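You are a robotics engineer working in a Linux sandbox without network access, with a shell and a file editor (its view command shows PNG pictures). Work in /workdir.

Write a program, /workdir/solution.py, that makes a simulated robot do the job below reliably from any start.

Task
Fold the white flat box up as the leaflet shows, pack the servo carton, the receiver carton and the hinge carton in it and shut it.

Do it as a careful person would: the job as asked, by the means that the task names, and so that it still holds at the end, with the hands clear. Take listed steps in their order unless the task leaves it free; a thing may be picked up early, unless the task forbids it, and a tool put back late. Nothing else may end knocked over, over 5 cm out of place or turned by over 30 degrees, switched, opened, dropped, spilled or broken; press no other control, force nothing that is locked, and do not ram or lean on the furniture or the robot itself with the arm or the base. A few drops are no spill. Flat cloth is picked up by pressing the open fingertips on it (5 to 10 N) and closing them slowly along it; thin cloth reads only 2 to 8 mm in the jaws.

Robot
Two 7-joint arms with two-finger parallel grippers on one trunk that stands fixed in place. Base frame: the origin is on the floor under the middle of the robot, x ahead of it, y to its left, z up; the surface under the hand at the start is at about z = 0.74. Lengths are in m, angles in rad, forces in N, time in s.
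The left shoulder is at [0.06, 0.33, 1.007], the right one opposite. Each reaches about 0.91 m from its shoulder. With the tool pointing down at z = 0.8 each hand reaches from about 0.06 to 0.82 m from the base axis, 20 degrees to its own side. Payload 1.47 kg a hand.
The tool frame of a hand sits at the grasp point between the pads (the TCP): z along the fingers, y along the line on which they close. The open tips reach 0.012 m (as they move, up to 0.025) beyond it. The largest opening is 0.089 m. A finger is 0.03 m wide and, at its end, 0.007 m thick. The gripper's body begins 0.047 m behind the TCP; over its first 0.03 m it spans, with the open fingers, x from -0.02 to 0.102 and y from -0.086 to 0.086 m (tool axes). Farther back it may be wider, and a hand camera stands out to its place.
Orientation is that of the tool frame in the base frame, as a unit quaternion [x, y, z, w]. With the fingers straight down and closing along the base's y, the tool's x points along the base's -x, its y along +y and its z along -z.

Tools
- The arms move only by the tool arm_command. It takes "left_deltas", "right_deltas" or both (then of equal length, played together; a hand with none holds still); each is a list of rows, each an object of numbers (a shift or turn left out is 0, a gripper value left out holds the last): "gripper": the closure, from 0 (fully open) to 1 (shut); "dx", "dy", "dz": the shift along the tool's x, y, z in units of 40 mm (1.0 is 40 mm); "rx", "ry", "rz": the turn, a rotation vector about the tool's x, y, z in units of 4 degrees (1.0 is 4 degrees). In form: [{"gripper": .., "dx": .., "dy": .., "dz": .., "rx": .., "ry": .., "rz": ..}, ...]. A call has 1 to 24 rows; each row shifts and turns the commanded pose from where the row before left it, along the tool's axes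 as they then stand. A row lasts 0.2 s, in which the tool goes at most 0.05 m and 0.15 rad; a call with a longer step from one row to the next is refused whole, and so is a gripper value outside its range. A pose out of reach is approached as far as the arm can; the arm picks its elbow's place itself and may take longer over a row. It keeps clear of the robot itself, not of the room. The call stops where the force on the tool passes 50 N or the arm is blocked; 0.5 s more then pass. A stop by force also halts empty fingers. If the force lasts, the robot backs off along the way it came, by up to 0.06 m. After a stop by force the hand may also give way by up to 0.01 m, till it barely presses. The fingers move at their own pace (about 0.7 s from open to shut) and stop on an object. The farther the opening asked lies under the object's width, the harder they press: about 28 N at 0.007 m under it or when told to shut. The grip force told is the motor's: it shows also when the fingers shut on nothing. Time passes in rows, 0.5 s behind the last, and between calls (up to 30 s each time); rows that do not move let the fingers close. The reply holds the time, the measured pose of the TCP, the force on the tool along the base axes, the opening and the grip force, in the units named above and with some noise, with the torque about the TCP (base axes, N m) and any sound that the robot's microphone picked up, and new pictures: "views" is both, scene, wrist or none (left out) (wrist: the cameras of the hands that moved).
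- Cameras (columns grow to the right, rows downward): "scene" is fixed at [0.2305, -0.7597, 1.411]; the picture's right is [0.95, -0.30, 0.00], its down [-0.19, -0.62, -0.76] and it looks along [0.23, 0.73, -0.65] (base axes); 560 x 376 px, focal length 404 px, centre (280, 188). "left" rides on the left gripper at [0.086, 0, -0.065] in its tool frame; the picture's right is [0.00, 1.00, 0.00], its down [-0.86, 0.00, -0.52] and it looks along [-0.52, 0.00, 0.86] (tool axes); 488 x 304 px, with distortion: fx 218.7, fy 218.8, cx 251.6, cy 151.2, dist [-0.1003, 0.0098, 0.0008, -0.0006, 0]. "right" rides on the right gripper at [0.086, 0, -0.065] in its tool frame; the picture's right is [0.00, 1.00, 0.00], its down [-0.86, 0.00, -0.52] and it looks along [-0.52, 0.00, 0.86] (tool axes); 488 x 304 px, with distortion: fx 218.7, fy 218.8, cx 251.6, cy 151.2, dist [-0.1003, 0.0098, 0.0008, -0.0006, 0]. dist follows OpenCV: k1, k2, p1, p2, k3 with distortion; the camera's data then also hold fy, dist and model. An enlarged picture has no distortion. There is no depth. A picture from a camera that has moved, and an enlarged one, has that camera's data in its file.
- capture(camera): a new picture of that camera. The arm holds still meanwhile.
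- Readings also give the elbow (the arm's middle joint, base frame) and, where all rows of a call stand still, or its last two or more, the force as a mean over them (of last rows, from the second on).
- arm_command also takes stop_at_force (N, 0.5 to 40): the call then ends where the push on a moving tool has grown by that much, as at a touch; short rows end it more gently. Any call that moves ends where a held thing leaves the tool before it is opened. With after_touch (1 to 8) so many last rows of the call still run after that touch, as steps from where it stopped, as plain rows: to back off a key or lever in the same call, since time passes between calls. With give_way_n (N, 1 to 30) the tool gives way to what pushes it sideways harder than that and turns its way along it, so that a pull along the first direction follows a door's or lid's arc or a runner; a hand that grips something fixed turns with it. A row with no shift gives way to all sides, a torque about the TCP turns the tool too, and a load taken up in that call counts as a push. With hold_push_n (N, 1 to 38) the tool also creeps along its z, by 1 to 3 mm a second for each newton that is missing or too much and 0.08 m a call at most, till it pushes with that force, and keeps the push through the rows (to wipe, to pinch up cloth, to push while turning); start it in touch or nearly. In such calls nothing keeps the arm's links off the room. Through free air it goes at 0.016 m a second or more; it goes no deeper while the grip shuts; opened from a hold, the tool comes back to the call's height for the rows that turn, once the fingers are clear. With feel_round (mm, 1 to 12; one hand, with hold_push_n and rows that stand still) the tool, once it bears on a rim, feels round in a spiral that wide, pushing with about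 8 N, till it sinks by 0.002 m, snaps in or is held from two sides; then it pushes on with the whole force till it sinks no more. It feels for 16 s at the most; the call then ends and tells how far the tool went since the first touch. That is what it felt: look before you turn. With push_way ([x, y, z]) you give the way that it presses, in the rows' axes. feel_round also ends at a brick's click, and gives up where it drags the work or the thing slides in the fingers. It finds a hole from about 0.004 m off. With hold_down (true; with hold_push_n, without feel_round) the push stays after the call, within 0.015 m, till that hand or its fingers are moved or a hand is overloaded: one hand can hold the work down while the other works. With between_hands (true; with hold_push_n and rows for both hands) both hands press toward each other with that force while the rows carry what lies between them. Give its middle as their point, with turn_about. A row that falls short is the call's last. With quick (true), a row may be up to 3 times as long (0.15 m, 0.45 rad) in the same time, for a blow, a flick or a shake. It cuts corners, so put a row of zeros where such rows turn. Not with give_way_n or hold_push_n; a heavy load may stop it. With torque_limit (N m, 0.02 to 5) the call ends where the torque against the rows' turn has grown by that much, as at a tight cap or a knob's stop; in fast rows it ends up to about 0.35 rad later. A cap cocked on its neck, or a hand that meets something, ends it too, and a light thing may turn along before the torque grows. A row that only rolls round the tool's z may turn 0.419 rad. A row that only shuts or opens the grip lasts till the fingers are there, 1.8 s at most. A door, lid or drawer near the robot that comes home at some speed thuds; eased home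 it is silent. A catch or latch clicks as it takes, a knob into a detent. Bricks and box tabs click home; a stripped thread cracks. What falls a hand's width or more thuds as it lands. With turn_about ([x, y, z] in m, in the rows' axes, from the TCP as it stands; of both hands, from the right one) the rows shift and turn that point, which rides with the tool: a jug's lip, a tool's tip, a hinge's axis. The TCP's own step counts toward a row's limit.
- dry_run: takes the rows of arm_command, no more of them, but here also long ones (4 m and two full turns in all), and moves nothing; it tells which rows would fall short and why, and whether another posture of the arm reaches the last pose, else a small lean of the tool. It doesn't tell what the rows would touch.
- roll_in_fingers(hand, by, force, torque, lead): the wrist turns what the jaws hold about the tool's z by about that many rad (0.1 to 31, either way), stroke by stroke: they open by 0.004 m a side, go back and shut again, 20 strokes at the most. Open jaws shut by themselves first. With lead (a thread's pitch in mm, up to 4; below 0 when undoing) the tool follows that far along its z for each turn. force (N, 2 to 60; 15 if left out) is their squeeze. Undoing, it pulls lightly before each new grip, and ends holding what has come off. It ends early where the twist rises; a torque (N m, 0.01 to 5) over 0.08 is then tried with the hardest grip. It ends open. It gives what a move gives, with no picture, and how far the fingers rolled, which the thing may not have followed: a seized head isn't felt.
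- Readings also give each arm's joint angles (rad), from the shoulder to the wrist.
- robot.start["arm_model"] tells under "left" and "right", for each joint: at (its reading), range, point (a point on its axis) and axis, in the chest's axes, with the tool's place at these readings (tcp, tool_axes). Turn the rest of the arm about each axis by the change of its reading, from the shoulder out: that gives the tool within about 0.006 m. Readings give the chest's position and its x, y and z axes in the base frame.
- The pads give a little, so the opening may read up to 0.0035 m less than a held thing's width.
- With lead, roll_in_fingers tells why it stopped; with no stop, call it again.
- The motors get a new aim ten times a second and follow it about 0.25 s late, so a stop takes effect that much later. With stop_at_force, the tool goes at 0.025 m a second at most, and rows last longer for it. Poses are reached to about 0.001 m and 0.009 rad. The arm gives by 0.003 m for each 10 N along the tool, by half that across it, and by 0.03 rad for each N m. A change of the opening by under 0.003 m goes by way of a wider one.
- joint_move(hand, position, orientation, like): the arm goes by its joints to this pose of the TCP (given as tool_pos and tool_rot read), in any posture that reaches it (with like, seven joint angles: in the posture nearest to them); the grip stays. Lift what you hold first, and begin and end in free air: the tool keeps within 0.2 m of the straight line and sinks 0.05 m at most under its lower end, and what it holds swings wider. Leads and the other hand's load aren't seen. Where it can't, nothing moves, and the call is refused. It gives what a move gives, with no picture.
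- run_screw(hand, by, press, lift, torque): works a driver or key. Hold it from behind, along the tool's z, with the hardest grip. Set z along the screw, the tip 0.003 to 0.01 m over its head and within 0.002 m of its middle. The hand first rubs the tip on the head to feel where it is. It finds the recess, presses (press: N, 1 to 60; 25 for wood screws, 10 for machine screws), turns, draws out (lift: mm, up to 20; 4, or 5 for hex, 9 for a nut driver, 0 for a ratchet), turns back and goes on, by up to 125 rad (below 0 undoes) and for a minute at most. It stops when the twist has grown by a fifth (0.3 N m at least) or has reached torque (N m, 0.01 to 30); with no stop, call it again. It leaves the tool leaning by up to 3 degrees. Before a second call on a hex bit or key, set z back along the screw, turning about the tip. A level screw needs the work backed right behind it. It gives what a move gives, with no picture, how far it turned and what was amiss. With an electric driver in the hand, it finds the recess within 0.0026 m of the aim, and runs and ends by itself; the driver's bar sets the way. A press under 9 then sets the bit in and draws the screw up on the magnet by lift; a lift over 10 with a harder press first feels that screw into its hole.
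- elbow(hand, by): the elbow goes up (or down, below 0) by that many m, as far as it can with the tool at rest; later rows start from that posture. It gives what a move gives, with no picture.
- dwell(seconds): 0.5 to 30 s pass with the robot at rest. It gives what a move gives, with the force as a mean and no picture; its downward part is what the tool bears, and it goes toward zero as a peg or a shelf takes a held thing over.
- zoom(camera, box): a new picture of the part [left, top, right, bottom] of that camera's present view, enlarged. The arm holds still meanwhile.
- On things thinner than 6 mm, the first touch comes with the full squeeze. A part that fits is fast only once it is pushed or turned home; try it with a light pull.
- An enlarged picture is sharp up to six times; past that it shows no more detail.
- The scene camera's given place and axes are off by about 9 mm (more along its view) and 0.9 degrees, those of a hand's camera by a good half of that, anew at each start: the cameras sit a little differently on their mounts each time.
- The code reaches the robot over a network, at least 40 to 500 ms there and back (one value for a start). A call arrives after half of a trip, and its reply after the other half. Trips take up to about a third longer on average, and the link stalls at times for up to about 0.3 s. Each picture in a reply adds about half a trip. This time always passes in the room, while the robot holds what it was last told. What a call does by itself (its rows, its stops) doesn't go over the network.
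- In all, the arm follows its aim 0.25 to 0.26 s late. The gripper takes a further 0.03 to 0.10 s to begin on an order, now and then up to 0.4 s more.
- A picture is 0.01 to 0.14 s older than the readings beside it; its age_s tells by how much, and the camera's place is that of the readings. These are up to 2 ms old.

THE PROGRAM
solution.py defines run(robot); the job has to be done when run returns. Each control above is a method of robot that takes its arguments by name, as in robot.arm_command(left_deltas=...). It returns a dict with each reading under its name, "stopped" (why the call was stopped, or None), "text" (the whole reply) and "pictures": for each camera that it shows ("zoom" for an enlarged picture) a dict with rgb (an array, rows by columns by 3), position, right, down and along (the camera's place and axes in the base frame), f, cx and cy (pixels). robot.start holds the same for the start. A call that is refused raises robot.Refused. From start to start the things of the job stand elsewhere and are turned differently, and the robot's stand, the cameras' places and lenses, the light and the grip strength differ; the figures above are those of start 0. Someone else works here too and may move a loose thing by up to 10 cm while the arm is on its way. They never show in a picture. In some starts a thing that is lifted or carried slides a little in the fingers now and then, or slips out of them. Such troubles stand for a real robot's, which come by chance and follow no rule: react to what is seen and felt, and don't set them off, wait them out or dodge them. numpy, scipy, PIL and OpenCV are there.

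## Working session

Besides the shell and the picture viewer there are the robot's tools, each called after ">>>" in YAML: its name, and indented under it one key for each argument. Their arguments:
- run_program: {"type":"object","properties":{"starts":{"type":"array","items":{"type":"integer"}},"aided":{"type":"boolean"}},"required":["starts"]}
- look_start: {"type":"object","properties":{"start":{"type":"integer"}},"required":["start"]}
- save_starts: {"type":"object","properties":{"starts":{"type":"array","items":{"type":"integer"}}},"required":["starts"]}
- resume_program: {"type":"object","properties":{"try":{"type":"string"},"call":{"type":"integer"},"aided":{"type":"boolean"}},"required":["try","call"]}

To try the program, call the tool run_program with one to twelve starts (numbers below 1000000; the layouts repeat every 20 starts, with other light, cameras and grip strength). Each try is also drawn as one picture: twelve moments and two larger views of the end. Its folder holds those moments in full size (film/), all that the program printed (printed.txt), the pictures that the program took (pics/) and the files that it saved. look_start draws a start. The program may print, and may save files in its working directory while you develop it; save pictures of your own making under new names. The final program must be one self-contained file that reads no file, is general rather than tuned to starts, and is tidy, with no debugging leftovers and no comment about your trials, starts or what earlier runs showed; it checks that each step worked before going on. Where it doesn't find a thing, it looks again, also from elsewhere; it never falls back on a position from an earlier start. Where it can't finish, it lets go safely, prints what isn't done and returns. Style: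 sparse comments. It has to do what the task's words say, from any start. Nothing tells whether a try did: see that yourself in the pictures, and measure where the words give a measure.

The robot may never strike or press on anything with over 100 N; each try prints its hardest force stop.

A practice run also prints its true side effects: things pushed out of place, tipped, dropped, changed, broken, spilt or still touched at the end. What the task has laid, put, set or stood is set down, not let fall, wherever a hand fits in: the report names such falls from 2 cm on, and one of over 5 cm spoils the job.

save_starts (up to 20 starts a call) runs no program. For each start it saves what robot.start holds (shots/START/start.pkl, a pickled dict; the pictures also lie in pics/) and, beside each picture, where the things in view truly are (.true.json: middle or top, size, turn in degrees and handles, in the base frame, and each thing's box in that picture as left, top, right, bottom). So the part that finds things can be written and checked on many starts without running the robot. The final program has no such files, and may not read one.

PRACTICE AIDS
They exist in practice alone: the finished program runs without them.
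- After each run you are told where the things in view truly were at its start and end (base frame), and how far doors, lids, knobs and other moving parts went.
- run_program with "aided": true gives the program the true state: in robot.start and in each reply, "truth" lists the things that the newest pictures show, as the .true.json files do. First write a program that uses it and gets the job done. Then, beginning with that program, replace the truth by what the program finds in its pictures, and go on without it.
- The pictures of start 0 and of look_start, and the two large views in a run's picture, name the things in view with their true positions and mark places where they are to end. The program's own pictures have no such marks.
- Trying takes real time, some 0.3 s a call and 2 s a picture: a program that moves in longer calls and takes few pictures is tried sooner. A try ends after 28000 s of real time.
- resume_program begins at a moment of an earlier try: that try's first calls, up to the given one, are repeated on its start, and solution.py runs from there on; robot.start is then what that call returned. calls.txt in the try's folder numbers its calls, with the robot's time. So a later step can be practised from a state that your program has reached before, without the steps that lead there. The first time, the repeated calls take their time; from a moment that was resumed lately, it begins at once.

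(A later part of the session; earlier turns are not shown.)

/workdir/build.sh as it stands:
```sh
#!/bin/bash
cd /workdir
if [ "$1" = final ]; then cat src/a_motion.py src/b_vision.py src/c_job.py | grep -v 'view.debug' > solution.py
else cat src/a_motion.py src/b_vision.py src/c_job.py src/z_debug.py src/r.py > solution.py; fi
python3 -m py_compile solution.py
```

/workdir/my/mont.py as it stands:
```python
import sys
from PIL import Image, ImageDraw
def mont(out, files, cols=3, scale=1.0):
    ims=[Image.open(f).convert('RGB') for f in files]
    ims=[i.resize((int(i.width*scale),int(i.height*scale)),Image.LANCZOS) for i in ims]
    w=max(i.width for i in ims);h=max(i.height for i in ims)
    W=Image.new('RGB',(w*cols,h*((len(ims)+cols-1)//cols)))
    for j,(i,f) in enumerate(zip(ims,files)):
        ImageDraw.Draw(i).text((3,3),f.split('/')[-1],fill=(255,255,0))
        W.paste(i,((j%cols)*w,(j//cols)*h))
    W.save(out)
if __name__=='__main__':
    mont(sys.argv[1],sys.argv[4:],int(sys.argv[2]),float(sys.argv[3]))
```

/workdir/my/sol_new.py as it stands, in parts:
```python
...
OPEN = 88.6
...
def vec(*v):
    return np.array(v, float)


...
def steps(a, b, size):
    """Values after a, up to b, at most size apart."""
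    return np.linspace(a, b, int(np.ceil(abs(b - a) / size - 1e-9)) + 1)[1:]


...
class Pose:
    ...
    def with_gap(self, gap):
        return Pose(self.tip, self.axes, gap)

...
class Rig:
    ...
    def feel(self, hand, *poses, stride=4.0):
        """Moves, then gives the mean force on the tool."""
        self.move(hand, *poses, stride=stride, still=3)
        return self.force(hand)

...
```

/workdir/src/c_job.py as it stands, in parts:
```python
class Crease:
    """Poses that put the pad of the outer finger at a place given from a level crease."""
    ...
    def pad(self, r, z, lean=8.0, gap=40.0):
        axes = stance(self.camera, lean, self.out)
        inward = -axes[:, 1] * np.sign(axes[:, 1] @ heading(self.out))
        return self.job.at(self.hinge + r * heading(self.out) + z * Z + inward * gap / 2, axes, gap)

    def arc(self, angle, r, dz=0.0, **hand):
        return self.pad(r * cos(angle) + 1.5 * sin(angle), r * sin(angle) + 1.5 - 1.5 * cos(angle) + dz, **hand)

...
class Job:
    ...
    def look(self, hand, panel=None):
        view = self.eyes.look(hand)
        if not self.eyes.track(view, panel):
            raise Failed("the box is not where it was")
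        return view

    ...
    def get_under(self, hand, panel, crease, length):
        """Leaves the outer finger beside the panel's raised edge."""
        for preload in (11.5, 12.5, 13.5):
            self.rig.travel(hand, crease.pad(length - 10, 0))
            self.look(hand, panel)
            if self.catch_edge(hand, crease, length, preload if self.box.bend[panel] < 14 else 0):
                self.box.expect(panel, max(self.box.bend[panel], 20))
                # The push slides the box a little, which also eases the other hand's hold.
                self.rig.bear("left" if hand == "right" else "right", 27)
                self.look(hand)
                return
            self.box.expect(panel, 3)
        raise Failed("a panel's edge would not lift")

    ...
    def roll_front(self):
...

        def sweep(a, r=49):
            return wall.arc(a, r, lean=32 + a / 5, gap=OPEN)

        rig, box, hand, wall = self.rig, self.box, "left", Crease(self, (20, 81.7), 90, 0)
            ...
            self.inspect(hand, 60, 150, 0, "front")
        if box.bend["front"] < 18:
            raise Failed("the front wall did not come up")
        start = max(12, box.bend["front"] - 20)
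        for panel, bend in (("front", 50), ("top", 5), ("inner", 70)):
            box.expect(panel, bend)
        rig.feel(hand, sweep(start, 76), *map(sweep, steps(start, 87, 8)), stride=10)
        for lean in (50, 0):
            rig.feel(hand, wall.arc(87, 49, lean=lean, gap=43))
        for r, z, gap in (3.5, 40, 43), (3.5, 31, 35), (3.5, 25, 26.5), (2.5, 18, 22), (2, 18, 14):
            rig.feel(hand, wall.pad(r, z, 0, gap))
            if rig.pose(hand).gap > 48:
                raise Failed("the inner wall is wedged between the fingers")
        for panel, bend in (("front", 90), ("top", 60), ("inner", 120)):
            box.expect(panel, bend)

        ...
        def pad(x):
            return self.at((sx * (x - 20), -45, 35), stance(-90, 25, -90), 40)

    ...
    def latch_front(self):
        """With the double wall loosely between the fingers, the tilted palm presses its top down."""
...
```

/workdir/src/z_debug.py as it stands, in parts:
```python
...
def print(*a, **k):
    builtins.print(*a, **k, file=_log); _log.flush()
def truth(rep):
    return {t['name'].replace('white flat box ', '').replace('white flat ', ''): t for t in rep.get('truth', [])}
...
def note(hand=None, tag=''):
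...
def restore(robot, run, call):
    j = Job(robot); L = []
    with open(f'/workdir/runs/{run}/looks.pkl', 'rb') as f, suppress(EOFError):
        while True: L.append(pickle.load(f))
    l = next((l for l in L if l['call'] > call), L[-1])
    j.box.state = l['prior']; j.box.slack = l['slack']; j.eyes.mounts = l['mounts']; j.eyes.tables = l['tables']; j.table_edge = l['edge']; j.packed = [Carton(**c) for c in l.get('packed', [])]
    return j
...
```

View /workdir/my/m1.png

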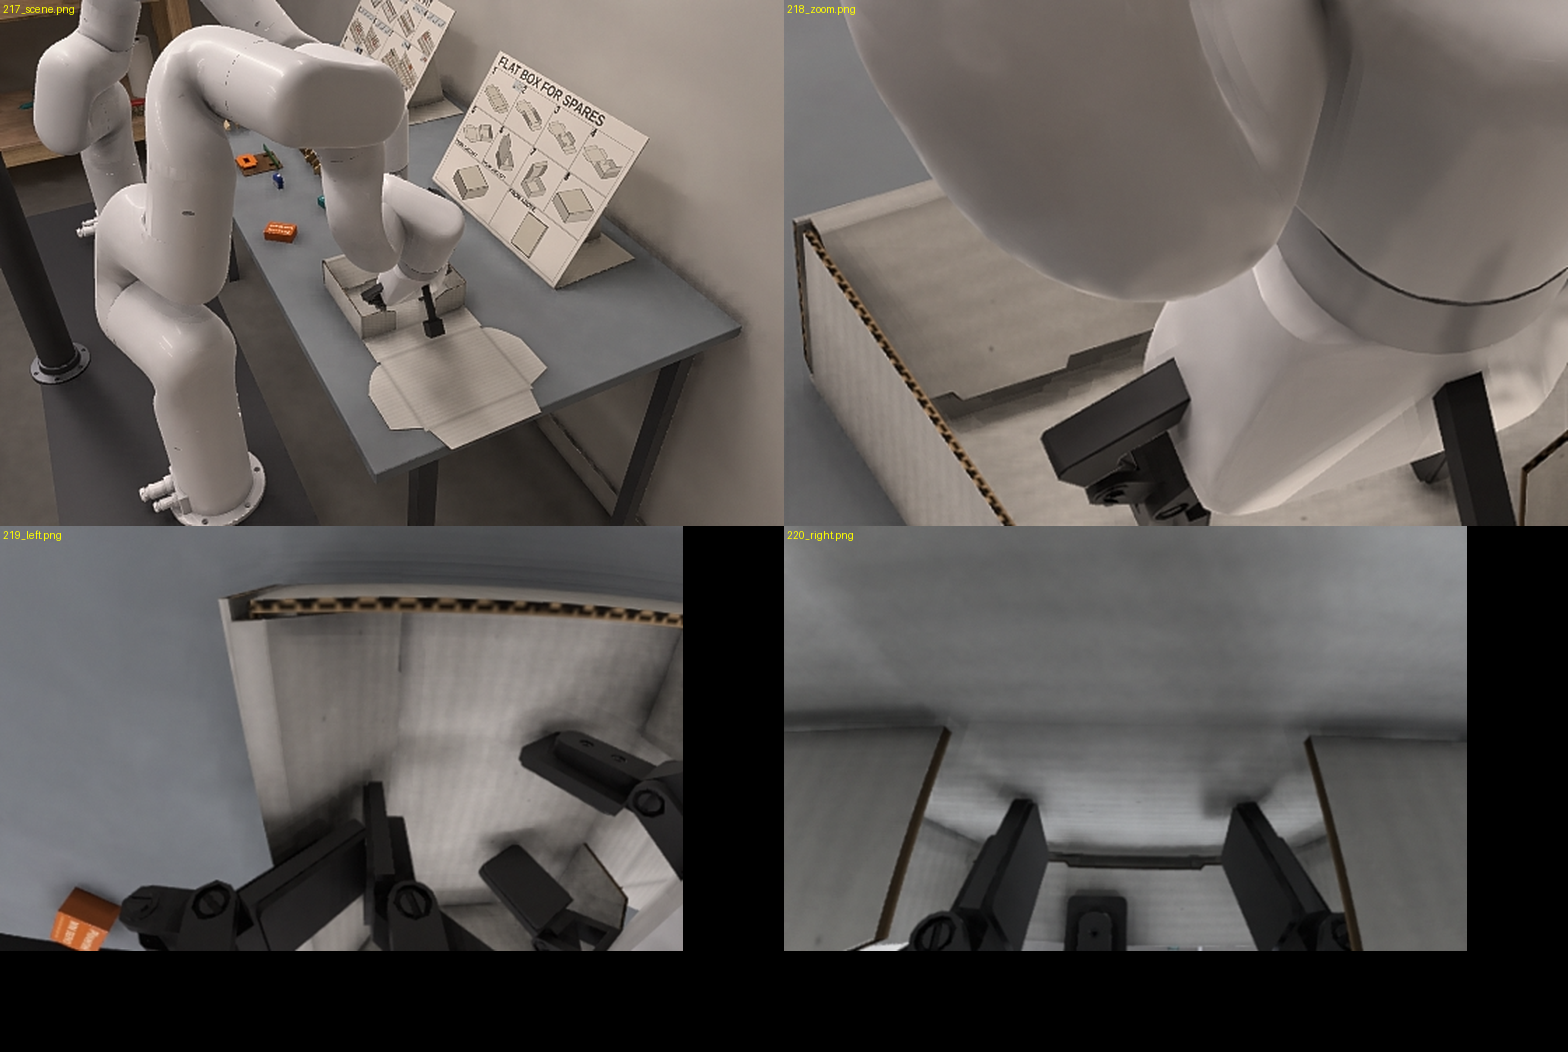

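```bash
cd /workdir && cp -r src my/src_075 && cat > src/r.py <<'EOF'
def run(robot):
    import glob
    T = truth(robot.start)
    name, call = ('075_start2916', 171) if abs(robot.start['time_s'] - T0) < 3 else ('075_start2813', 160)
    j = restore(robot, name, call - 1); rig = j.rig; box = j.box; rb = rig.robot
    j.look('left', 'front')
    rig.aim['right'] = rig.aim['right'].with_gap(70)
    hand, wall = "left", Crease(j, (20, 81.7), 90, 0)
    def sweep(a, r=None):
        return wall.arc(a, r or np.interp(a, (45, 87), (49, 42)), lean=32 + a / 5, gap=OPEN)
    start = max(12, box.bend["front"] - 20)
    rig.feel(hand, sweep(start, 76), *map(sweep, steps(start, 87, 8)), stride=10)
    rb.capture(camera='left')
    for lean in (50, 0):
        rig.feel(hand, wall.arc(87, 42, lean=lean, gap=43))
        rb.capture(camera='left')
    for r, z, gap in (3.5, 38, 43), (3.5, 31, 35), (3.5, 25, 26.5), (2.5, 18, 22), (2, 18, 14):
        rig.feel(hand, wall.pad(r, z, 0, gap))
    rb.capture(camera='left')
    j.latch_front()
    note(None, 'end')
    builtins.print(_seen)
EOF
grep -n -E "^ *17[01]\b" runs/075_start2916/calls.txt | cut -c1-120; grep -n -E "^ *1(59|60)\b" runs/075_start2813/calls.txt | cut -c1-120; head -3 runs/075_start2813/calls.txt | cut -c1-200
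```

```text
170:170 365.1 s arm_command
171:171 365.4 s capture
159:159 324.4 s arm_command
160:160 324.7 s capture
1 2.0 s joint_move
2 2.2 s capture
3 4.0 s joint_move
```

```bash
cd /workdir && sed -i 's/- T0)/- 365.4)/' src/r.py && ./build.sh
```

```text
(no output)
```

>>> resume_program:
  try: "075_start2916"
  call: 171
  aided: true

```text
start 2916: the program ran to its end; ended at 429 s after 33 calls; force stops 0; side effects: none; picture: runs/077_start2916/film.png
truly, at the start (base frame, m): white flat box middle [0.477, -0.026, 0.741], turned 175.0 degrees; servo carton middle [0.322, 0.179, 0.75], turned 142.0 degrees; white flat box inside top [0.477, -0.028, 0.743], turned 175.0 degrees; receiver carton middle [0.459, 0.244, 0.749], turned 15.0 degrees; hinge carton middle [0.577, 0.226, 0.749], turned 74.0 degrees; white flat box back wall middle [0.467, -0.134, 0.741], turned to -0.0 degrees (shut 90.0, open 0.0); white flat box right back ear middle [0.345, -0.122, 0.741], turned to 0.0 degrees (shut 90.0, open 0.0); white flat box right side middle [0.354, -0.015, 0.741], turned to 0.0 degrees (shut 90.0, open 0.0); aileron servo middle [0.377, 0.355, 0.756], turned -82.0 degrees; white flat box lid middle [0.458, -0.236, 0.741], turned to 0.0 degrees (shut 90.0, open 0.0); white flat box left back ear middle [0.59, -0.144, 0.741], turned to 0.0 degrees (shut 90.0, open 0.0); wing rib middle [0.533, 0.332, 0.761], turned -90.0 degrees; wing rib middle [0.538, 0.304, 0.761], turned -90.0 degrees; white flat box left side middle [0.6, -0.037, 0.741], turned to 0.0 degrees (shut 90.0, open 0.0); wing rib middle [0.541, 0.36, 0.761], turned -90.0 degrees; wing rib middle [0.535, 0.388, 0.761], turned -90.0 degrees
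truly, at the end (base frame, m): white flat box middle [0.428, -0.078, 0.741], turned -179.0 degrees; servo carton middle [0.322, 0.179, 0.75], turned 142.0 degrees; white flat box inside top [0.428, -0.08, 0.743], turned -179.0 degrees; receiver carton middle [0.459, 0.244, 0.749], turned 15.0 degrees; hinge carton middle [0.577, 0.226, 0.749], turned 74.0 degrees; white flat box left side middle [0.524, -0.077, 0.768], turned to 90.0 degrees (shut 90.0, open 0.0); white flat box wall top middle [0.426, 0.0, 0.795], turned to 80.4 degrees (shut 90.0, open 0.0); white flat box left back ear middle [0.496, -0.158, 0.768], turned to 85.9 degrees (shut 90.0, open 0.0); white flat box inner wall middle [0.426, -0.004, 0.77], turned to 98.7 degrees (shut 90.0, open 0.0); white flat box front wall middle [0.426, 0.004, 0.768], turned to 89.5 degrees (shut 90.0, open 0.0); white flat box left front ear middle [0.494, 0.001, 0.768], turned to 89.6 degrees (shut 90.0, open 0.0); white flat box right side middle [0.331, -0.08, 0.768], turned to 89.9 degrees (shut 90.0, open 0.0); white flat box back wall middle [0.429, -0.186, 0.741], turned to -0.0 degrees (shut 90.0, open 0.0); white flat box right back ear middle [0.362, -0.159, 0.768], turned to 87.7 degrees (shut 90.0, open 0.0); white flat box left lid wing middle [0.543, -0.291, 0.742], turned to 0.1 degrees (shut 90.0, open 0.0); white flat box lid middle [0.431, -0.289, 0.741], turned to 0.0 degrees (shut 90.0, open 0.0)
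truly, parts that move: white flat box back wall turns from 90 (shut) to 0 (open) degrees: -0 at the start, -0.1 to 1.3 on the way, -0 at the end; white flat box right back ear turns from 90 (shut) to 0 (open) degrees: 0 at the start, -57.5 to 152.8 on the way, 87.7 at the end; white flat box right side turns from 90 (shut) to 0 (open) degrees: 0 at the start, 0 to 154.6 on the way, 89.9 at the end; white flat box lid turns from 90 (shut) to 0 (open) degrees: 0 at the start, -0.3 to 0 on the way, 0 at the end; white flat box left back ear turns from 90 (shut) to 0 (open) degrees: 0 at the start, -71.6 to 149.7 on the way, 85.9 at the end; white flat box left side turns from 90 (shut) to 0 (open) degrees: 0 at the start, 0 to 158.9 on the way, 90 at the end; white flat box right lid wing turns from 90 (shut) to 0 (open) degrees: 0 at the start, 0 to 0 on the way, 0 at the end; white flat box front wall turns from 90 (shut) to 0 (open) degrees: -0 at the start, -0.1 to 90.5 on the way, 89.5 at the end
{'bw': '0', 'fw': '90', 'iw': '99', 'lbe': '86', 'lfe': '90', 'ls': '90', 'l': '0', 'rbe': '88', 'rfe': '90', 'rs': '90', 'wt': '80', 'box': '428,-78,1', 'tilt': '0', 'llw': '0'}
```

```bash
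cd /workdir && d=$(ls -d runs/* | tail -1); cut -c1-190 $d/log.txt; python3 my/mont.py my/m1.png 2 1.3 $(ls $d/pics/*left.png | tail -4)
```

```text
[1] look:1 look 0 fw=27 iw=17 lbe=86 lfe=88 ls=88 rbe=88 rfe=88 rs=86 wt=45 box=442,-78,1
   FIT  q0.88 [441.6 -78.2   0.6] err [-0.4 -0.2 -0.4] fw~27(+0) iw~64(+47) rs~86(-0) lfe~87(-1) rfe~88(-0)
[2] run:11  l (20.3,57.0,77.8) g89 F(1.0,3.2,0.0) fw=85 iw=18 lfe=89 rfe=89 wt=46
[4] run:14  l (19.7,70.9,59.8) g43 F(0.3,1.8,0.7) box=442,-79,0
[6] run:14  l (18.9,62.7,44.2) g43 F(0.2,0.6,1.4) fw=88 iw=31 lfe=90 rfe=90 rs=88 wt=82
[8] run:17  l (18.7,62.0,39.2) g43 F(0.5,0.3,2.5) iw=32 lfe=91 ls=89 rfe=91 rs=89 wt=86
[9] run:17  l (19.0,66.0,31.9) g36 F(-0.0,-1.5,2.6) iw=35 lfe=90 ls=90 rfe=90 rs=90 wt=96
[10] run:17  l (20.0,69.5,27.6) g27 F(-0.0,-0.9,6.0) fw=89 iw=48 wt=97
[11] run:17  l (20.3,72.0,20.7) g22 F(0.6,0.9,6.3) iw=62
[12] run:17  l (20.4,72.4,20.7) g21 F(1.4,-3.6,4.4) iw=67 wt=94
[14] latch_front:3  l (20.5,72.4,20.8) g21 F(0.6,-4.2,5.6) iw=68 wt=93
[15] latch_front:4  l (18.9,72.7,18.9) g21 F(0.6,-6.4,1.0) box=442,-78,0
   NOTE 16 ['stopped in row 3 (left hand): the held thing left the tool; the commanded pose is now the measured one']
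[16] latch_front:5 SMALLGAP 21.0->20.0 iw=66 wt=94 box=444,-76,0
[16] latch_front:5 SMALLGAP 69.5->70.0 
[18] latch_front:5  l (-8.7,78.5,29.6) g24 F(2.3,1.9,0.1) iw=67 box=433,-73,5
[19] latch_front:6  l (-8.1,78.3,30.1) g21 F(1.7,2.9,4.3) fw=90 iw=82 wt=82 box=433,-73,4
   NOTE 20 ['stopped in row 4 (right hand): the held thing left the tool; the commanded pose is now the measured one']
[20] latch_front:7 SMALLGAP 70.3->70.0 iw=88 wt=78 box=433,-74,4
[22] latch_front:7  l (-6.9,77.7,25.8) g19 F(0.6,2.0,27.7) iw=92 wt=76 box=434,-75,4
[25] press_top:5  r (66.9,75.7,57.6) g0 F(-0.6,-1.6,7.8) iw=95 wt=74 box=433,-75,4
[26] press_top:5  r (66.9,75.8,57.2) g0 F(-2.1,-1.1,22.0) 
[27] press_top:5  r (66.9,75.8,57.1) g0 F(-0.6,0.2,25.4) iw=96
[28] press_top:7  r (67.0,75.9,56.8) g0 F(-0.8,-0.8,33.7) 
   NOTE 30 ['heard: click, click']
[31] latch_front:13  l (-9.8,77.8,19.8) g10 F(0.3,0.1,1.0) iw=100 wt=80 box=427,-79,1
[32] latch_front:14  l (-10.3,78.0,22.0) g40 F(0.0,0.3,0.1) iw=99 box=428,-78,1
[33] run:20 end 
```

```bash
cd /workdir && python3 - <<'EOF'
p='src/c_job.py'; s=open(p).read()
def sub(a,b):
    global s
    assert s.count(a)==1,(a,s.count(a)); s=s.replace(a,b)
sub('''        for preload in (11.5, 12.5, 13.5):
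''','''        # Unless the inner wall is pushed hard, the crease just behind its own gives instead.
        for preload in vec(0, 1, 2) + (15 if panel == "inner" else 11.5):
''')
sub('''        def sweep(a, r=49):
            return wall.arc(a, r, lean=32 + a / 5, gap=OPEN)
''','''        def sweep(a, beyond=0):
            return wall.arc(a, np.interp(a, (45, 87), (49, 42)) + beyond, lean=32 + a / 5, gap=OPEN)
''')
sub('sweep(start, 76)','sweep(start, 27)')
sub('wall.arc(87, 49, lean=lean, gap=43)','wall.arc(87, 42, lean=lean, gap=43)')
sub('(3.5, 40, 43), (3.5, 31, 35)','(3.5, 38, 43), (3.5, 31, 35)')
open(p,'w').write(s)
EOF
cat > src/r.py <<'EOF'
_stages = Job.stages
Job.stages = lambda self: _stages(self)[:3]
EOF
./build.sh; cat > my/front.sh <<'EOF'
for d in "$@"; do echo "== $(basename $d)"; awk '/STAGE DONE/{n++} n==2' $d/log.txt | grep -E "catch_edge|raise_panel|roll_front:|latch_front:|press_top|click|Failed|limit|nudge" | grep -v -E "SMALLGAP|catch_edge:10" | cut -c1-130; done
EOF
chmod +x my/front.sh
```

```text
(no output)
```

>>> run_program:
  starts: [2916,26,23,27,1603,0]
  aided: true

```text
start 2916: the program ran to its end; ended at 527 s after 247 calls; force stops 0; side effects: none; picture: runs/078_start2916/film.png
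truly, at the start (base frame, m): white flat box middle [0.477, -0.026, 0.741], turned 175.0 degrees; servo carton middle [0.322, 0.179, 0.75], turned 142.0 degrees; white flat box inside top [0.477, -0.028, 0.743], turned 175.0 degrees; receiver carton middle [0.459, 0.244, 0.749], turned 15.0 degrees; hinge carton middle [0.577, 0.226, 0.749], turned 74.0 degrees; white flat box back wall middle [0.467, -0.134, 0.741], turned to -0.0 degrees (shut 90.0, open 0.0); white flat box right back ear middle [0.345, -0.122, 0.741], turned to 0.0 degrees (shut 90.0, open 0.0); white flat box right side middle [0.354, -0.015, 0.741], turned to 0.0 degrees (shut 90.0, open 0.0); aileron servo middle [0.377, 0.355, 0.756], turned -82.0 degrees; white flat box lid middle [0.458, -0.236, 0.741], turned to 0.0 degrees (shut 90.0, open 0.0); white flat box left back ear middle [0.59, -0.144, 0.741], turned to 0.0 degrees (shut 90.0, open 0.0); wing rib middle [0.533, 0.332, 0.761], turned -90.0 degrees; wing rib middle [0.538, 0.304, 0.761], turned -90.0 degrees; white flat box left side middle [0.6, -0.037, 0.741], turned to 0.0 degrees (shut 90.0, open 0.0); wing rib middle [0.541, 0.36, 0.761], turned -90.0 degrees; wing rib middle [0.535, 0.388, 0.761], turned -90.0 degrees
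truly, at the end (base frame, m): white flat box middle [0.491, -0.077, 0.741], turned -176.0 degrees; servo carton middle [0.322, 0.179, 0.75], turned 142.0 degrees; white flat box inside top [0.491, -0.079, 0.743], turned -176.0 degrees; receiver carton middle [0.459, 0.244, 0.749], turned 15.0 degrees; hinge carton middle [0.577, 0.226, 0.749], turned 74.0 degrees; white flat box wall top middle [0.486, 0.001, 0.795], turned to 89.2 degrees (shut 90.0, open 0.0); white flat box left side middle [0.588, -0.071, 0.768], turned to 89.3 degrees (shut 90.0, open 0.0); white flat box front wall middle [0.486, 0.005, 0.768], turned to 89.5 degrees (shut 90.0, open 0.0); white flat box inner wall middle [0.486, -0.002, 0.769], turned to 90.0 degrees (shut 90.0, open 0.0); white flat box left back ear middle [0.563, -0.152, 0.768], turned to 87.4 degrees (shut 90.0, open 0.0); white flat box right side middle [0.394, -0.083, 0.768], turned to 89.2 degrees (shut 90.0, open 0.0); white flat box back wall middle [0.498, -0.185, 0.741], turned to -0.0 degrees (shut 90.0, open 0.0); white flat box right back ear middle [0.429, -0.16, 0.768], turned to 88.4 degrees (shut 90.0, open 0.0); white flat box left lid wing middle [0.617, -0.284, 0.742], turned to 0.1 degrees (shut 90.0, open 0.0); leaflet middle [0.791, 0.028, 0.873], turned -87.0 degrees; white flat box lid middle [0.505, -0.288, 0.741], turned to -0.0 degrees (shut 90.0, open 0.0)
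truly, parts that move: white flat box back wall turns from 90 (shut) to 0 (open) degrees: -0 at the start, -1.1 to 0.2 on the way, -0 at the end; white flat box right back ear turns from 90 (shut) to 0 (open) degrees: 0 at the start, -29.9 to 153.1 on the way, 88.4 at the end; white flat box right side turns from 90 (shut) to 0 (open) degrees: 0 at the start, 0 to 147.4 on the way, 89.2 at the end; white flat box lid turns from 90 (shut) to 0 (open) degrees: 0 at the start, -0.2 to 0 on the way, -0 at the end; white flat box left back ear turns from 90 (shut) to 0 (open) degrees: 0 at the start, -72.2 to 151.4 on the way, 87.4 at the end; white flat box left side turns from 90 (shut) to 0 (open) degrees: 0 at the start, 0 to 159.1 on the way, 89.3 at the end; white flat box right lid wing turns from 90 (shut) to 0 (open) degrees: 0 at the start, 0 to 0 on the way, 0 at the end; white flat box right front ear turns from 90 (shut) to 0 (open) degrees: -0 at the start, -29.9 to 151.6 on the way, 89.6 at the end
TROUBLE 77 a panel's edge would not lift
{'bw': '0', 'fw': '90', 'lbe': '87', 'llw': '0', 'ls': '89', 'l': '0', 'rbe': '88', 'rfe': '90', 'rlw': '0', 'rs': '89', 'wt': '89', 'box': '491,-77,4', 'tilt': '0', 'iw': '90', 'lf': '0', 'lfe': '90'} calls 247 The box is folded, packed and shut.

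start 26: the program ran to its end; ended at 379 s after 195 calls; force stops 0; side effects: none; picture: runs/078_start26/film.png
truly, at the start (base frame, m): white flat box middle [0.538, -0.071, 0.741], turned 169.0 degrees; servo carton middle [0.477, 0.229, 0.75], turned 74.0 degrees; white flat box inside top [0.538, -0.073, 0.743], turned 169.0 degrees; receiver carton middle [0.644, 0.171, 0.749], turned 171.0 degrees; hinge carton middle [0.42, 0.142, 0.749], turned 152.0 degrees; white flat box right back ear middle [0.397, -0.153, 0.741], turned to 0.0 degrees (shut 90.0, open 0.0); wing rib middle [0.587, 0.304, 0.761], turned -90.0 degrees; white flat box back wall middle [0.518, -0.177, 0.741], turned to -0.0 degrees (shut 90.0, open 0.0); aileron servo middle [0.427, 0.355, 0.756], turned -82.0 degrees; wing rib middle [0.583, 0.332, 0.761], turned -90.0 degrees; white flat box right lid wing middle [0.387, -0.26, 0.741], turned to 0.0 degrees (shut 90.0, open 0.0); white flat box right side middle [0.417, -0.048, 0.741], turned to 0.0 degrees (shut 90.0, open 0.0); wing rib middle [0.591, 0.36, 0.761], turned -90.0 degrees; white flat box lid middle [0.498, -0.278, 0.741], turned to 0.0 degrees (shut 90.0, open 0.0); wing rib middle [0.585, 0.388, 0.761], turned -90.0 degrees; wing rib middle [0.59, 0.416, 0.761], turned -90.0 degrees
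truly, at the end (base frame, m): white flat box middle [0.496, -0.12, 0.742], turned -180.0 degrees; servo carton middle [0.477, 0.229, 0.75], turned 74.0 degrees; white flat box inside top [0.496, -0.121, 0.743], turned -180.0 degrees; receiver carton middle [0.644, 0.171, 0.749], turned 171.0 degrees; hinge carton middle [0.42, 0.142, 0.749], turned 152.0 degrees; white flat box wall top middle [0.496, -0.041, 0.795], turned to 89.6 degrees (shut 90.0, open 0.0); white flat box left side middle [0.593, -0.12, 0.768], turned to 89.3 degrees (shut 90.0, open 0.0); white flat box front wall middle [0.496, -0.038, 0.768], turned to 89.5 degrees (shut 90.0, open 0.0); white flat box inner wall middle [0.496, -0.045, 0.768], turned to 89.6 degrees (shut 90.0, open 0.0); white flat box left back ear middle [0.564, -0.199, 0.768], turned to 87.6 degrees (shut 90.0, open 0.0); white flat box right side middle [0.399, -0.12, 0.768], turned to 89.3 degrees (shut 90.0, open 0.0); white flat box back wall middle [0.496, -0.228, 0.742], turned to -0.0 degrees (shut 90.0, open 0.0); leaflet middle [0.793, -0.154, 0.873], turned -93.0 degrees; white flat box right back ear middle [0.429, -0.2, 0.768], turned to 87.1 degrees (shut 90.0, open 0.0); white flat box left lid wing middle [0.609, -0.334, 0.742], turned to 0.0 degrees (shut 90.0, open 0.0); white flat box lid middle [0.496, -0.331, 0.741], turned to 0.0 degrees (shut 90.0, open 0.0)
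truly, parts that move: white flat box right back ear turns from 90 (shut) to 0 (open) degrees: 0 at the start, -62 to 151.9 on the way, 87.1 at the end; white flat box back wall turns from 90 (shut) to 0 (open) degrees: -0 at the start, -1.4 to 0.3 on the way, -0 at the end; white flat box right lid wing turns from 90 (shut) to 0 (open) degrees: 0 at the start, 0 to 0 on the way, 0 at the end; white flat box right side turns from 90 (shut) to 0 (open) degrees: 0 at the start, 0 to 155.9 on the way, 89.3 at the end; white flat box lid turns from 90 (shut) to 0 (open) degrees: 0 at the start, -0.4 to 0 on the way, 0 at the end; white flat box left back ear turns from 90 (shut) to 0 (open) degrees: 0 at the start, -70.6 to 152.8 on the way, 87.6 at the end; white flat box lid flap turns from 90 (shut) to 0 (open) degrees: 0 at the start, 0 to 0 on the way, -0 at the end; white flat box right front ear turns from 90 (shut) to 0 (open) degrees: -0 at the start, -62 to 154 on the way, 89.6 at the end
{'bw': '0', 'fw': '90', 'lbe': '88', 'llw': '0', 'ls': '89', 'l': '0', 'lf': '0', 'rbe': '87', 'rfe': '90', 'rlw': '0', 'rs': '89', 'box': '496,-120,0', 'tilt': '0', 'iw': '90', 'wt': '90', 'lfe': '90'} calls 195 The box is folded, packed and shut.

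start 23: the program ran to its end; ended at 370 s after 196 calls; force stops 0; side effects: none; picture: runs/078_start23/film.png
truly, at the start (base frame, m): white flat box middle [0.496, -0.05, 0.741], turned 178.0 degrees; servo carton middle [0.454, 0.197, 0.75], turned -156.0 degrees; white flat box inside top [0.496, -0.051, 0.743], turned 178.0 degrees; receiver carton middle [0.362, 0.263, 0.749], turned -24.0 degrees; hinge carton middle [0.672, 0.241, 0.749], turned -6.0 degrees; aileron servo middle [0.427, 0.355, 0.756], turned -82.0 degrees; wing rib middle [0.588, 0.304, 0.761], turned -90.0 degrees; wing rib middle [0.583, 0.332, 0.761], turned -90.0 degrees; wing rib middle [0.591, 0.36, 0.761], turned -90.0 degrees; wing rib middle [0.585, 0.388, 0.761], turned -90.0 degrees; white flat box back wall middle [0.492, -0.158, 0.741], turned to -0.0 degrees (shut 90.0, open 0.0); wing rib middle [0.59, 0.416, 0.761], turned -90.0 degrees; root brace middle [0.447, 0.465, 0.752], turned -90.0 degrees; white flat box inner wall middle [0.502, 0.118, 0.741], turned to -0.0 degrees (shut 90.0, open 0.0); servo mount middle [0.391, 0.465, 0.755], turned -90.0 degrees; white flat box right back ear middle [0.37, -0.153, 0.741], turned to 0.0 degrees (shut 90.0, open 0.0)
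truly, at the end (base frame, m): white flat box middle [0.496, -0.062, 0.742], turned -180.0 degrees; servo carton middle [0.454, 0.197, 0.75], turned -156.0 degrees; white flat box inside top [0.496, -0.064, 0.743], turned -180.0 degrees; receiver carton middle [0.362, 0.263, 0.749], turned -24.0 degrees; white flat box wall top middle [0.496, 0.016, 0.795], turned to 90.0 degrees (shut 90.0, open 0.0); white flat box left side middle [0.593, -0.062, 0.768], turned to 89.3 degrees (shut 90.0, open 0.0); white flat box front wall middle [0.496, 0.02, 0.768], turned to 89.5 degrees (shut 90.0, open 0.0); white flat box inner wall middle [0.496, 0.012, 0.768], turned to 89.3 degrees (shut 90.0, open 0.0); white flat box left back ear middle [0.564, -0.142, 0.768], turned to 86.1 degrees (shut 90.0, open 0.0); white flat box right side middle [0.399, -0.062, 0.768], turned to 89.3 degrees (shut 90.0, open 0.0); white flat box back wall middle [0.496, -0.17, 0.742], turned to -0.2 degrees (shut 90.0, open 0.0); white flat box right back ear middle [0.429, -0.142, 0.768], turned to 87.9 degrees (shut 90.0, open 0.0); white flat box left lid wing middle [0.609, -0.277, 0.742], turned to 0.0 degrees (shut 90.0, open 0.0); leaflet middle [0.829, -0.026, 0.873], turned -100.0 degrees; white flat box lid middle [0.496, -0.273, 0.741], turned to 0.1 degrees (shut 90.0, open 0.0); white flat box right lid wing middle [0.384, -0.277, 0.742], turned to 0.0 degrees (shut 90.0, open 0.0)
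truly, parts that move: white flat box back wall turns from 90 (shut) to 0 (open) degrees: -0 at the start, -1.2 to 0.2 on the way, -0.2 at the end; white flat box inner wall turns from 90 (shut) to 0 (open) degrees: -0 at the start, -0 to 130.8 on the way, 89.3 at the end; white flat box right back ear turns from 90 (shut) to 0 (open) degrees: 0 at the start, -63.8 to 152.2 on the way, 87.9 at the end; white flat box right side turns from 90 (shut) to 0 (open) degrees: 0 at the start, 0 to 156.5 on the way, 89.3 at the end; white flat box lid turns from 90 (shut) to 0 (open) degrees: 0 at the start, -0.2 to 0.1 on the way, 0.1 at the end; white flat box right lid wing turns from 90 (shut) to 0 (open) degrees: 0 at the start, 0 to 0 on the way, 0 at the end; white flat box left back ear turns from 90 (shut) to 0 (open) degrees: 0 at the start, -72.5 to 150.4 on the way, 86.1 at the end; white flat box right front ear turns from 90 (shut) to 0 (open) degrees: -0 at the start, -63.8 to 152.5 on the way, 89.6 at the end
{'bw': '0', 'fw': '90', 'lbe': '86', 'llw': '0', 'ls': '89', 'l': '0', 'rbe': '88', 'rfe': '90', 'rlw': '0', 'rs': '89', 'wt': '90', 'box': '496,-62,0', 'tilt': '0', 'iw': '89', 'lf': '0', 'lfe': '90'} calls 196 The box is folded, packed and shut.

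start 27: the program ran to its end; ended at 386 s after 191 calls; force stops 0; side effects: none; picture: runs/078_start27/film.png
truly, at the start (base frame, m): white flat box middle [0.484, -0.166, 0.741], turned 160.0 degrees; servo carton middle [0.342, 0.062, 0.75], turned -33.0 degrees; white flat box inside top [0.483, -0.168, 0.743], turned 160.0 degrees; receiver carton middle [0.549, 0.117, 0.749], turned 171.0 degrees; hinge carton middle [0.647, 0.102, 0.749], turned 87.0 degrees; white flat box right side middle [0.368, -0.123, 0.741], turned to 0.0 degrees (shut 90.0, open 0.0); white flat box back wall middle [0.446, -0.268, 0.741], turned to -0.0 degrees (shut 90.0, open 0.0); white flat box right back ear middle [0.331, -0.224, 0.741], turned to 0.0 degrees (shut 90.0, open 0.0); wing rib middle [0.538, 0.204, 0.761], turned -90.0 degrees; white flat box front wall middle [0.521, -0.065, 0.741], turned to -0.0 degrees (shut 90.0, open 0.0); wing rib middle [0.533, 0.232, 0.761], turned -90.0 degrees; white flat box right front ear middle [0.406, -0.022, 0.741], turned to -0.0 degrees (shut 90.0, open 0.0); aileron servo middle [0.377, 0.255, 0.756], turned -82.0 degrees; white flat box wall top middle [0.532, -0.037, 0.741], turned to -0.0 degrees (shut 90.0, open 0.0); white flat box left side middle [0.599, -0.209, 0.741], turned to 0.0 degrees (shut 90.0, open 0.0); wing rib middle [0.541, 0.26, 0.761], turned -90.0 degrees
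truly, at the end (base frame, m): white flat box middle [0.447, -0.2, 0.741], turned -179.0 degrees; servo carton middle [0.342, 0.062, 0.75], turned -33.0 degrees; white flat box inside top [0.447, -0.201, 0.743], turned -179.0 degrees; receiver carton middle [0.549, 0.117, 0.749], turned 171.0 degrees; hinge carton middle [0.647, 0.102, 0.749], turned 87.0 degrees; white flat box wall top middle [0.446, -0.121, 0.795], turned to 89.1 degrees (shut 90.0, open 0.0); white flat box left side middle [0.543, -0.199, 0.768], turned to 89.2 degrees (shut 90.0, open 0.0); white flat box front wall middle [0.446, -0.118, 0.768], turned to 89.5 degrees (shut 90.0, open 0.0); white flat box inner wall middle [0.446, -0.125, 0.769], turned to 90.1 degrees (shut 90.0, open 0.0); white flat box left back ear middle [0.515, -0.278, 0.768], turned to 88.0 degrees (shut 90.0, open 0.0); white flat box right side middle [0.35, -0.201, 0.768], turned to 89.2 degrees (shut 90.0, open 0.0); white flat box back wall middle [0.448, -0.308, 0.741], turned to -0.0 degrees (shut 90.0, open 0.0); white flat box right back ear middle [0.38, -0.28, 0.768], turned to 87.6 degrees (shut 90.0, open 0.0); white flat box left lid wing middle [0.562, -0.413, 0.742], turned to 0.0 degrees (shut 90.0, open 0.0); leaflet middle [0.79, -0.181, 0.873], turned -91.0 degrees; white flat box lid middle [0.449, -0.411, 0.741], turned to 0.0 degrees (shut 90.0, open 0.0)
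truly, parts that move: white flat box right side turns from 90 (shut) to 0 (open) degrees: 0 at the start, 0 to 157.2 on the way, 89.2 at the end; white flat box back wall turns from 90 (shut) to 0 (open) degrees: -0 at the start, -1.2 to 0.2 on the way, -0 at the end; white flat box right back ear turns from 90 (shut) to 0 (open) degrees: 0 at the start, -65.9 to 152.4 on the way, 87.6 at the end; white flat box front wall turns from 90 (shut) to 0 (open) degrees: -0 at the start, -0.1 to 90.5 on the way, 89.5 at the end; white flat box right front ear turns from 90 (shut) to 0 (open) degrees: -0 at the start, -66 to 152 on the way, 89.6 at the end; white flat box wall top turns from 90 (shut) to 0 (open) degrees: -0 at the start, -0 to 90.5 on the way, 89.1 at the end; white flat box left side turns from 90 (shut) to 0 (open) degrees: 0 at the start, 0 to 158.4 on the way, 89.2 at the end; white flat box left back ear turns from 90 (shut) to 0 (open) degrees: 0 at the start, -70 to 152.9 on the way, 88 at the end
{'bw': '0', 'fw': '90', 'lbe': '88', 'ls': '89', 'l': '0', 'rbe': '88', 'rfe': '90', 'rlw': '0', 'rs': '89', 'wt': '89', 'box': '447,-200,1', 'tilt': '0', 'iw': '90', 'lfe': '90', 'llw': '0', 'lf': '0'} calls 191 The box is folded, packed and shut.

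start 1603: the program ran to its end; ended at 434 s after 193 calls; force stops 0; side effects: none; picture: runs/078_start1603/film.png
truly, at the start (base frame, m): white flat box middle [0.496, -0.049, 0.741], turned 178.0 degrees; servo carton middle [0.454, 0.197, 0.75], turned -156.0 degrees; white flat box inside top [0.496, -0.051, 0.743], turned 178.0 degrees; receiver carton middle [0.362, 0.263, 0.749], turned -24.0 degrees; hinge carton middle [0.672, 0.241, 0.749], turned -6.0 degrees; white flat box right side middle [0.373, -0.045, 0.741], turned to 0.0 degrees (shut 90.0, open 0.0); white flat box back wall middle [0.493, -0.158, 0.741], turned to -0.0 degrees (shut 90.0, open 0.0); white flat box right back ear middle [0.37, -0.153, 0.741], turned to 0.0 degrees (shut 90.0, open 0.0); white flat box front wall middle [0.5, 0.059, 0.741], turned to -0.0 degrees (shut 90.0, open 0.0); aileron servo middle [0.427, 0.355, 0.756], turned -82.0 degrees; white flat box right front ear middle [0.377, 0.062, 0.741], turned to -0.0 degrees (shut 90.0, open 0.0); white flat box left side middle [0.619, -0.054, 0.741], turned to 0.0 degrees (shut 90.0, open 0.0); white flat box wall top middle [0.501, 0.089, 0.741], turned to -0.0 degrees (shut 90.0, open 0.0); white flat box left back ear middle [0.616, -0.161, 0.741], turned to 0.0 degrees (shut 90.0, open 0.0); white flat box inner wall middle [0.502, 0.118, 0.741], turned to -0.0 degrees (shut 90.0, open 0.0); white flat box lid middle [0.489, -0.261, 0.741], turned to 0.0 degrees (shut 90.0, open 0.0)
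truly, at the end (base frame, m): white flat box middle [0.494, -0.065, 0.741], turned 179.0 degrees; servo carton middle [0.454, 0.197, 0.75], turned -156.0 degrees; white flat box inside top [0.494, -0.067, 0.743], turned 179.0 degrees; receiver carton middle [0.362, 0.263, 0.749], turned -24.0 degrees; hinge carton middle [0.672, 0.241, 0.749], turned -6.0 degrees; white flat box wall top middle [0.495, 0.013, 0.795], turned to 89.4 degrees (shut 90.0, open 0.0); white flat box left side middle [0.591, -0.066, 0.768], turned to 89.3 degrees (shut 90.0, open 0.0); white flat box front wall middle [0.495, 0.016, 0.768], turned to 89.5 degrees (shut 90.0, open 0.0); white flat box inner wall middle [0.495, 0.009, 0.768], turned to 89.8 degrees (shut 90.0, open 0.0); white flat box left back ear middle [0.561, -0.146, 0.768], turned to 87.6 degrees (shut 90.0, open 0.0); white flat box right side middle [0.398, -0.064, 0.768], turned to 89.3 degrees (shut 90.0, open 0.0); white flat box back wall middle [0.493, -0.174, 0.741], turned to 0.0 degrees (shut 90.0, open 0.0); white flat box right back ear middle [0.426, -0.144, 0.768], turned to 87.9 degrees (shut 90.0, open 0.0); white flat box left lid wing middle [0.605, -0.281, 0.742], turned to 0.0 degrees (shut 90.0, open 0.0); leaflet middle [0.829, -0.026, 0.873], turned -100.0 degrees; white flat box lid middle [0.492, -0.277, 0.741], turned to -0.0 degrees (shut 90.0, open 0.0)
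truly, parts that move: white flat box right side turns from 90 (shut) to 0 (open) degrees: 0 at the start, 0 to 154.8 on the way, 89.3 at the end; white flat box back wall turns from 90 (shut) to 0 (open) degrees: -0 at the start, -1 to 0.2 on the way, 0 at the end; white flat box right back ear turns from 90 (shut) to 0 (open) degrees: 0 at the start, -58.4 to 152.1 on the way, 87.9 at the end; white flat box front wall turns from 90 (shut) to 0 (open) degrees: -0 at the start, -0.1 to 90.5 on the way, 89.5 at the end; white flat box right front ear turns from 90 (shut) to 0 (open) degrees: -0 at the start, -58.4 to 151.6 on the way, 89.6 at the end; white flat box left side turns from 90 (shut) to 0 (open) degrees: 0 at the start, 0 to 158.9 on the way, 89.3 at the end; white flat box wall top turns from 90 (shut) to 0 (open) degrees: -0 at the start, -0 to 90.8 on the way, 89.4 at the end; white flat box left back ear turns from 90 (shut) to 0 (open) degrees: 0 at the start, -71.7 to 151.2 on the way, 87.6 at the end
{'bw': '0', 'fw': '90', 'iw': '90', 'lbe': '88', 'lfe': '90', 'ls': '89', 'l': '0', 'rbe': '88', 'rfe': '90', 'rs': '89', 'wt': '89', 'box': '494,-65,-1', 'tilt': '0', 'lf': '0', 'rlw': '0', 'llw': '0'} calls 193 The box is folded, packed and shut.

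start 0: the program ran to its end; ended at 419 s after 197 calls; force stops 0; side effects: none; picture: runs/078_start0/film.png
truly, at the start (base frame, m): white flat box middle [0.497, -0.105, 0.741], turned 152.0 degrees; servo carton middle [0.453, 0.152, 0.75], turned 19.0 degrees; white flat box inside top [0.497, -0.106, 0.743], turned 152.0 degrees; receiver carton middle [0.371, 0.115, 0.749], turned 157.0 degrees; hinge carton middle [0.682, 0.14, 0.749], turned -145.0 degrees; white flat box back wall middle [0.447, -0.2, 0.741], turned to -0.0 degrees (shut 90.0, open 0.0); white flat box right back ear middle [0.338, -0.142, 0.741], turned to 0.0 degrees (shut 90.0, open 0.0); white flat box right side middle [0.389, -0.047, 0.741], turned to 0.0 degrees (shut 90.0, open 0.0); white flat box lid middle [0.398, -0.291, 0.741], turned to 0.0 degrees (shut 90.0, open 0.0); white flat box left back ear middle [0.556, -0.257, 0.741], turned to 0.0 degrees (shut 90.0, open 0.0); white flat box right lid wing middle [0.297, -0.241, 0.741], turned to 0.0 degrees (shut 90.0, open 0.0); aileron servo middle [0.427, 0.255, 0.756], turned -82.0 degrees; white flat box left side middle [0.606, -0.162, 0.741], turned to 0.0 degrees (shut 90.0, open 0.0); white flat box front wall middle [0.548, -0.009, 0.741], turned to -0.0 degrees (shut 90.0, open 0.0); white flat box left lid wing middle [0.496, -0.347, 0.741], turned to 0.0 degrees (shut 90.0, open 0.0); white flat box right front ear middle [0.439, 0.048, 0.741], turned to -0.0 degrees (shut 90.0, open 0.0)
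truly, at the end (base frame, m): white flat box middle [0.498, -0.145, 0.742], turned -180.0 degrees; servo carton middle [0.453, 0.152, 0.75], turned 19.0 degrees; white flat box inside top [0.498, -0.147, 0.743], turned -180.0 degrees; receiver carton middle [0.371, 0.115, 0.749], turned 157.0 degrees; hinge carton middle [0.682, 0.14, 0.749], turned -145.0 degrees; white flat box wall top middle [0.498, -0.067, 0.795], turned to 90.0 degrees (shut 90.0, open 0.0); white flat box left side middle [0.595, -0.145, 0.768], turned to 89.3 degrees (shut 90.0, open 0.0); white flat box front wall middle [0.498, -0.064, 0.768], turned to 89.5 degrees (shut 90.0, open 0.0); white flat box inner wall middle [0.498, -0.071, 0.768], turned to 89.3 degrees (shut 90.0, open 0.0); white flat box left back ear middle [0.566, -0.224, 0.768], turned to 87.4 degrees (shut 90.0, open 0.0); white flat box right side middle [0.401, -0.146, 0.768], turned to 89.3 degrees (shut 90.0, open 0.0); white flat box back wall middle [0.499, -0.254, 0.742], turned to -0.1 degrees (shut 90.0, open 0.0); white flat box right back ear middle [0.431, -0.225, 0.768], turned to 87.3 degrees (shut 90.0, open 0.0); leaflet middle [0.799, -0.15, 0.873], turned -91.0 degrees; white flat box left lid wing middle [0.612, -0.359, 0.742], turned to 0.0 degrees (shut 90.0, open 0.0); white flat box lid middle [0.5, -0.357, 0.741], turned to 0.1 degrees (shut 90.0, open 0.0)
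truly, parts that move: white flat box back wall turns from 90 (shut) to 0 (open) degrees: -0 at the start, -1.3 to 0.2 on the way, -0.1 at the end; white flat box right back ear turns from 90 (shut) to 0 (open) degrees: 0 at the start, -65.3 to 151.4 on the way, 87.3 at the end; white flat box right side turns from 90 (shut) to 0 (open) degrees: 0 at the start, 0 to 157 on the way, 89.3 at the end; white flat box lid turns from 90 (shut) to 0 (open) degrees: 0 at the start, -0.2 to 0.1 on the way, 0.1 at the end; white flat box left back ear turns from 90 (shut) to 0 (open) degrees: 0 at the start, -71.6 to 151.6 on the way, 87.4 at the end; white flat box right lid wing turns from 90 (shut) to 0 (open) degrees: 0 at the start, 0 to 0 on the way, 0 at the end; white flat box left side turns from 90 (shut) to 0 (open) degrees: 0 at the start, 0 to 158.9 on the way, 89.3 at the end; white flat box front wall turns from 90 (shut) to 0 (open) degrees: -0 at the start, -0 to 90.6 on the way, 89.5 at the end
{'bw': '0', 'fw': '90', 'lbe': '87', 'llw': '0', 'ls': '89', 'l': '0', 'rbe': '87', 'rfe': '90', 'rlw': '0', 'rs': '89', 'box': '498,-145,0', 'tilt': '0', 'lf': '0', 'iw': '89', 'lfe': '90', 'wt': '90'} calls 197 The box is folded, packed and shut.
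```

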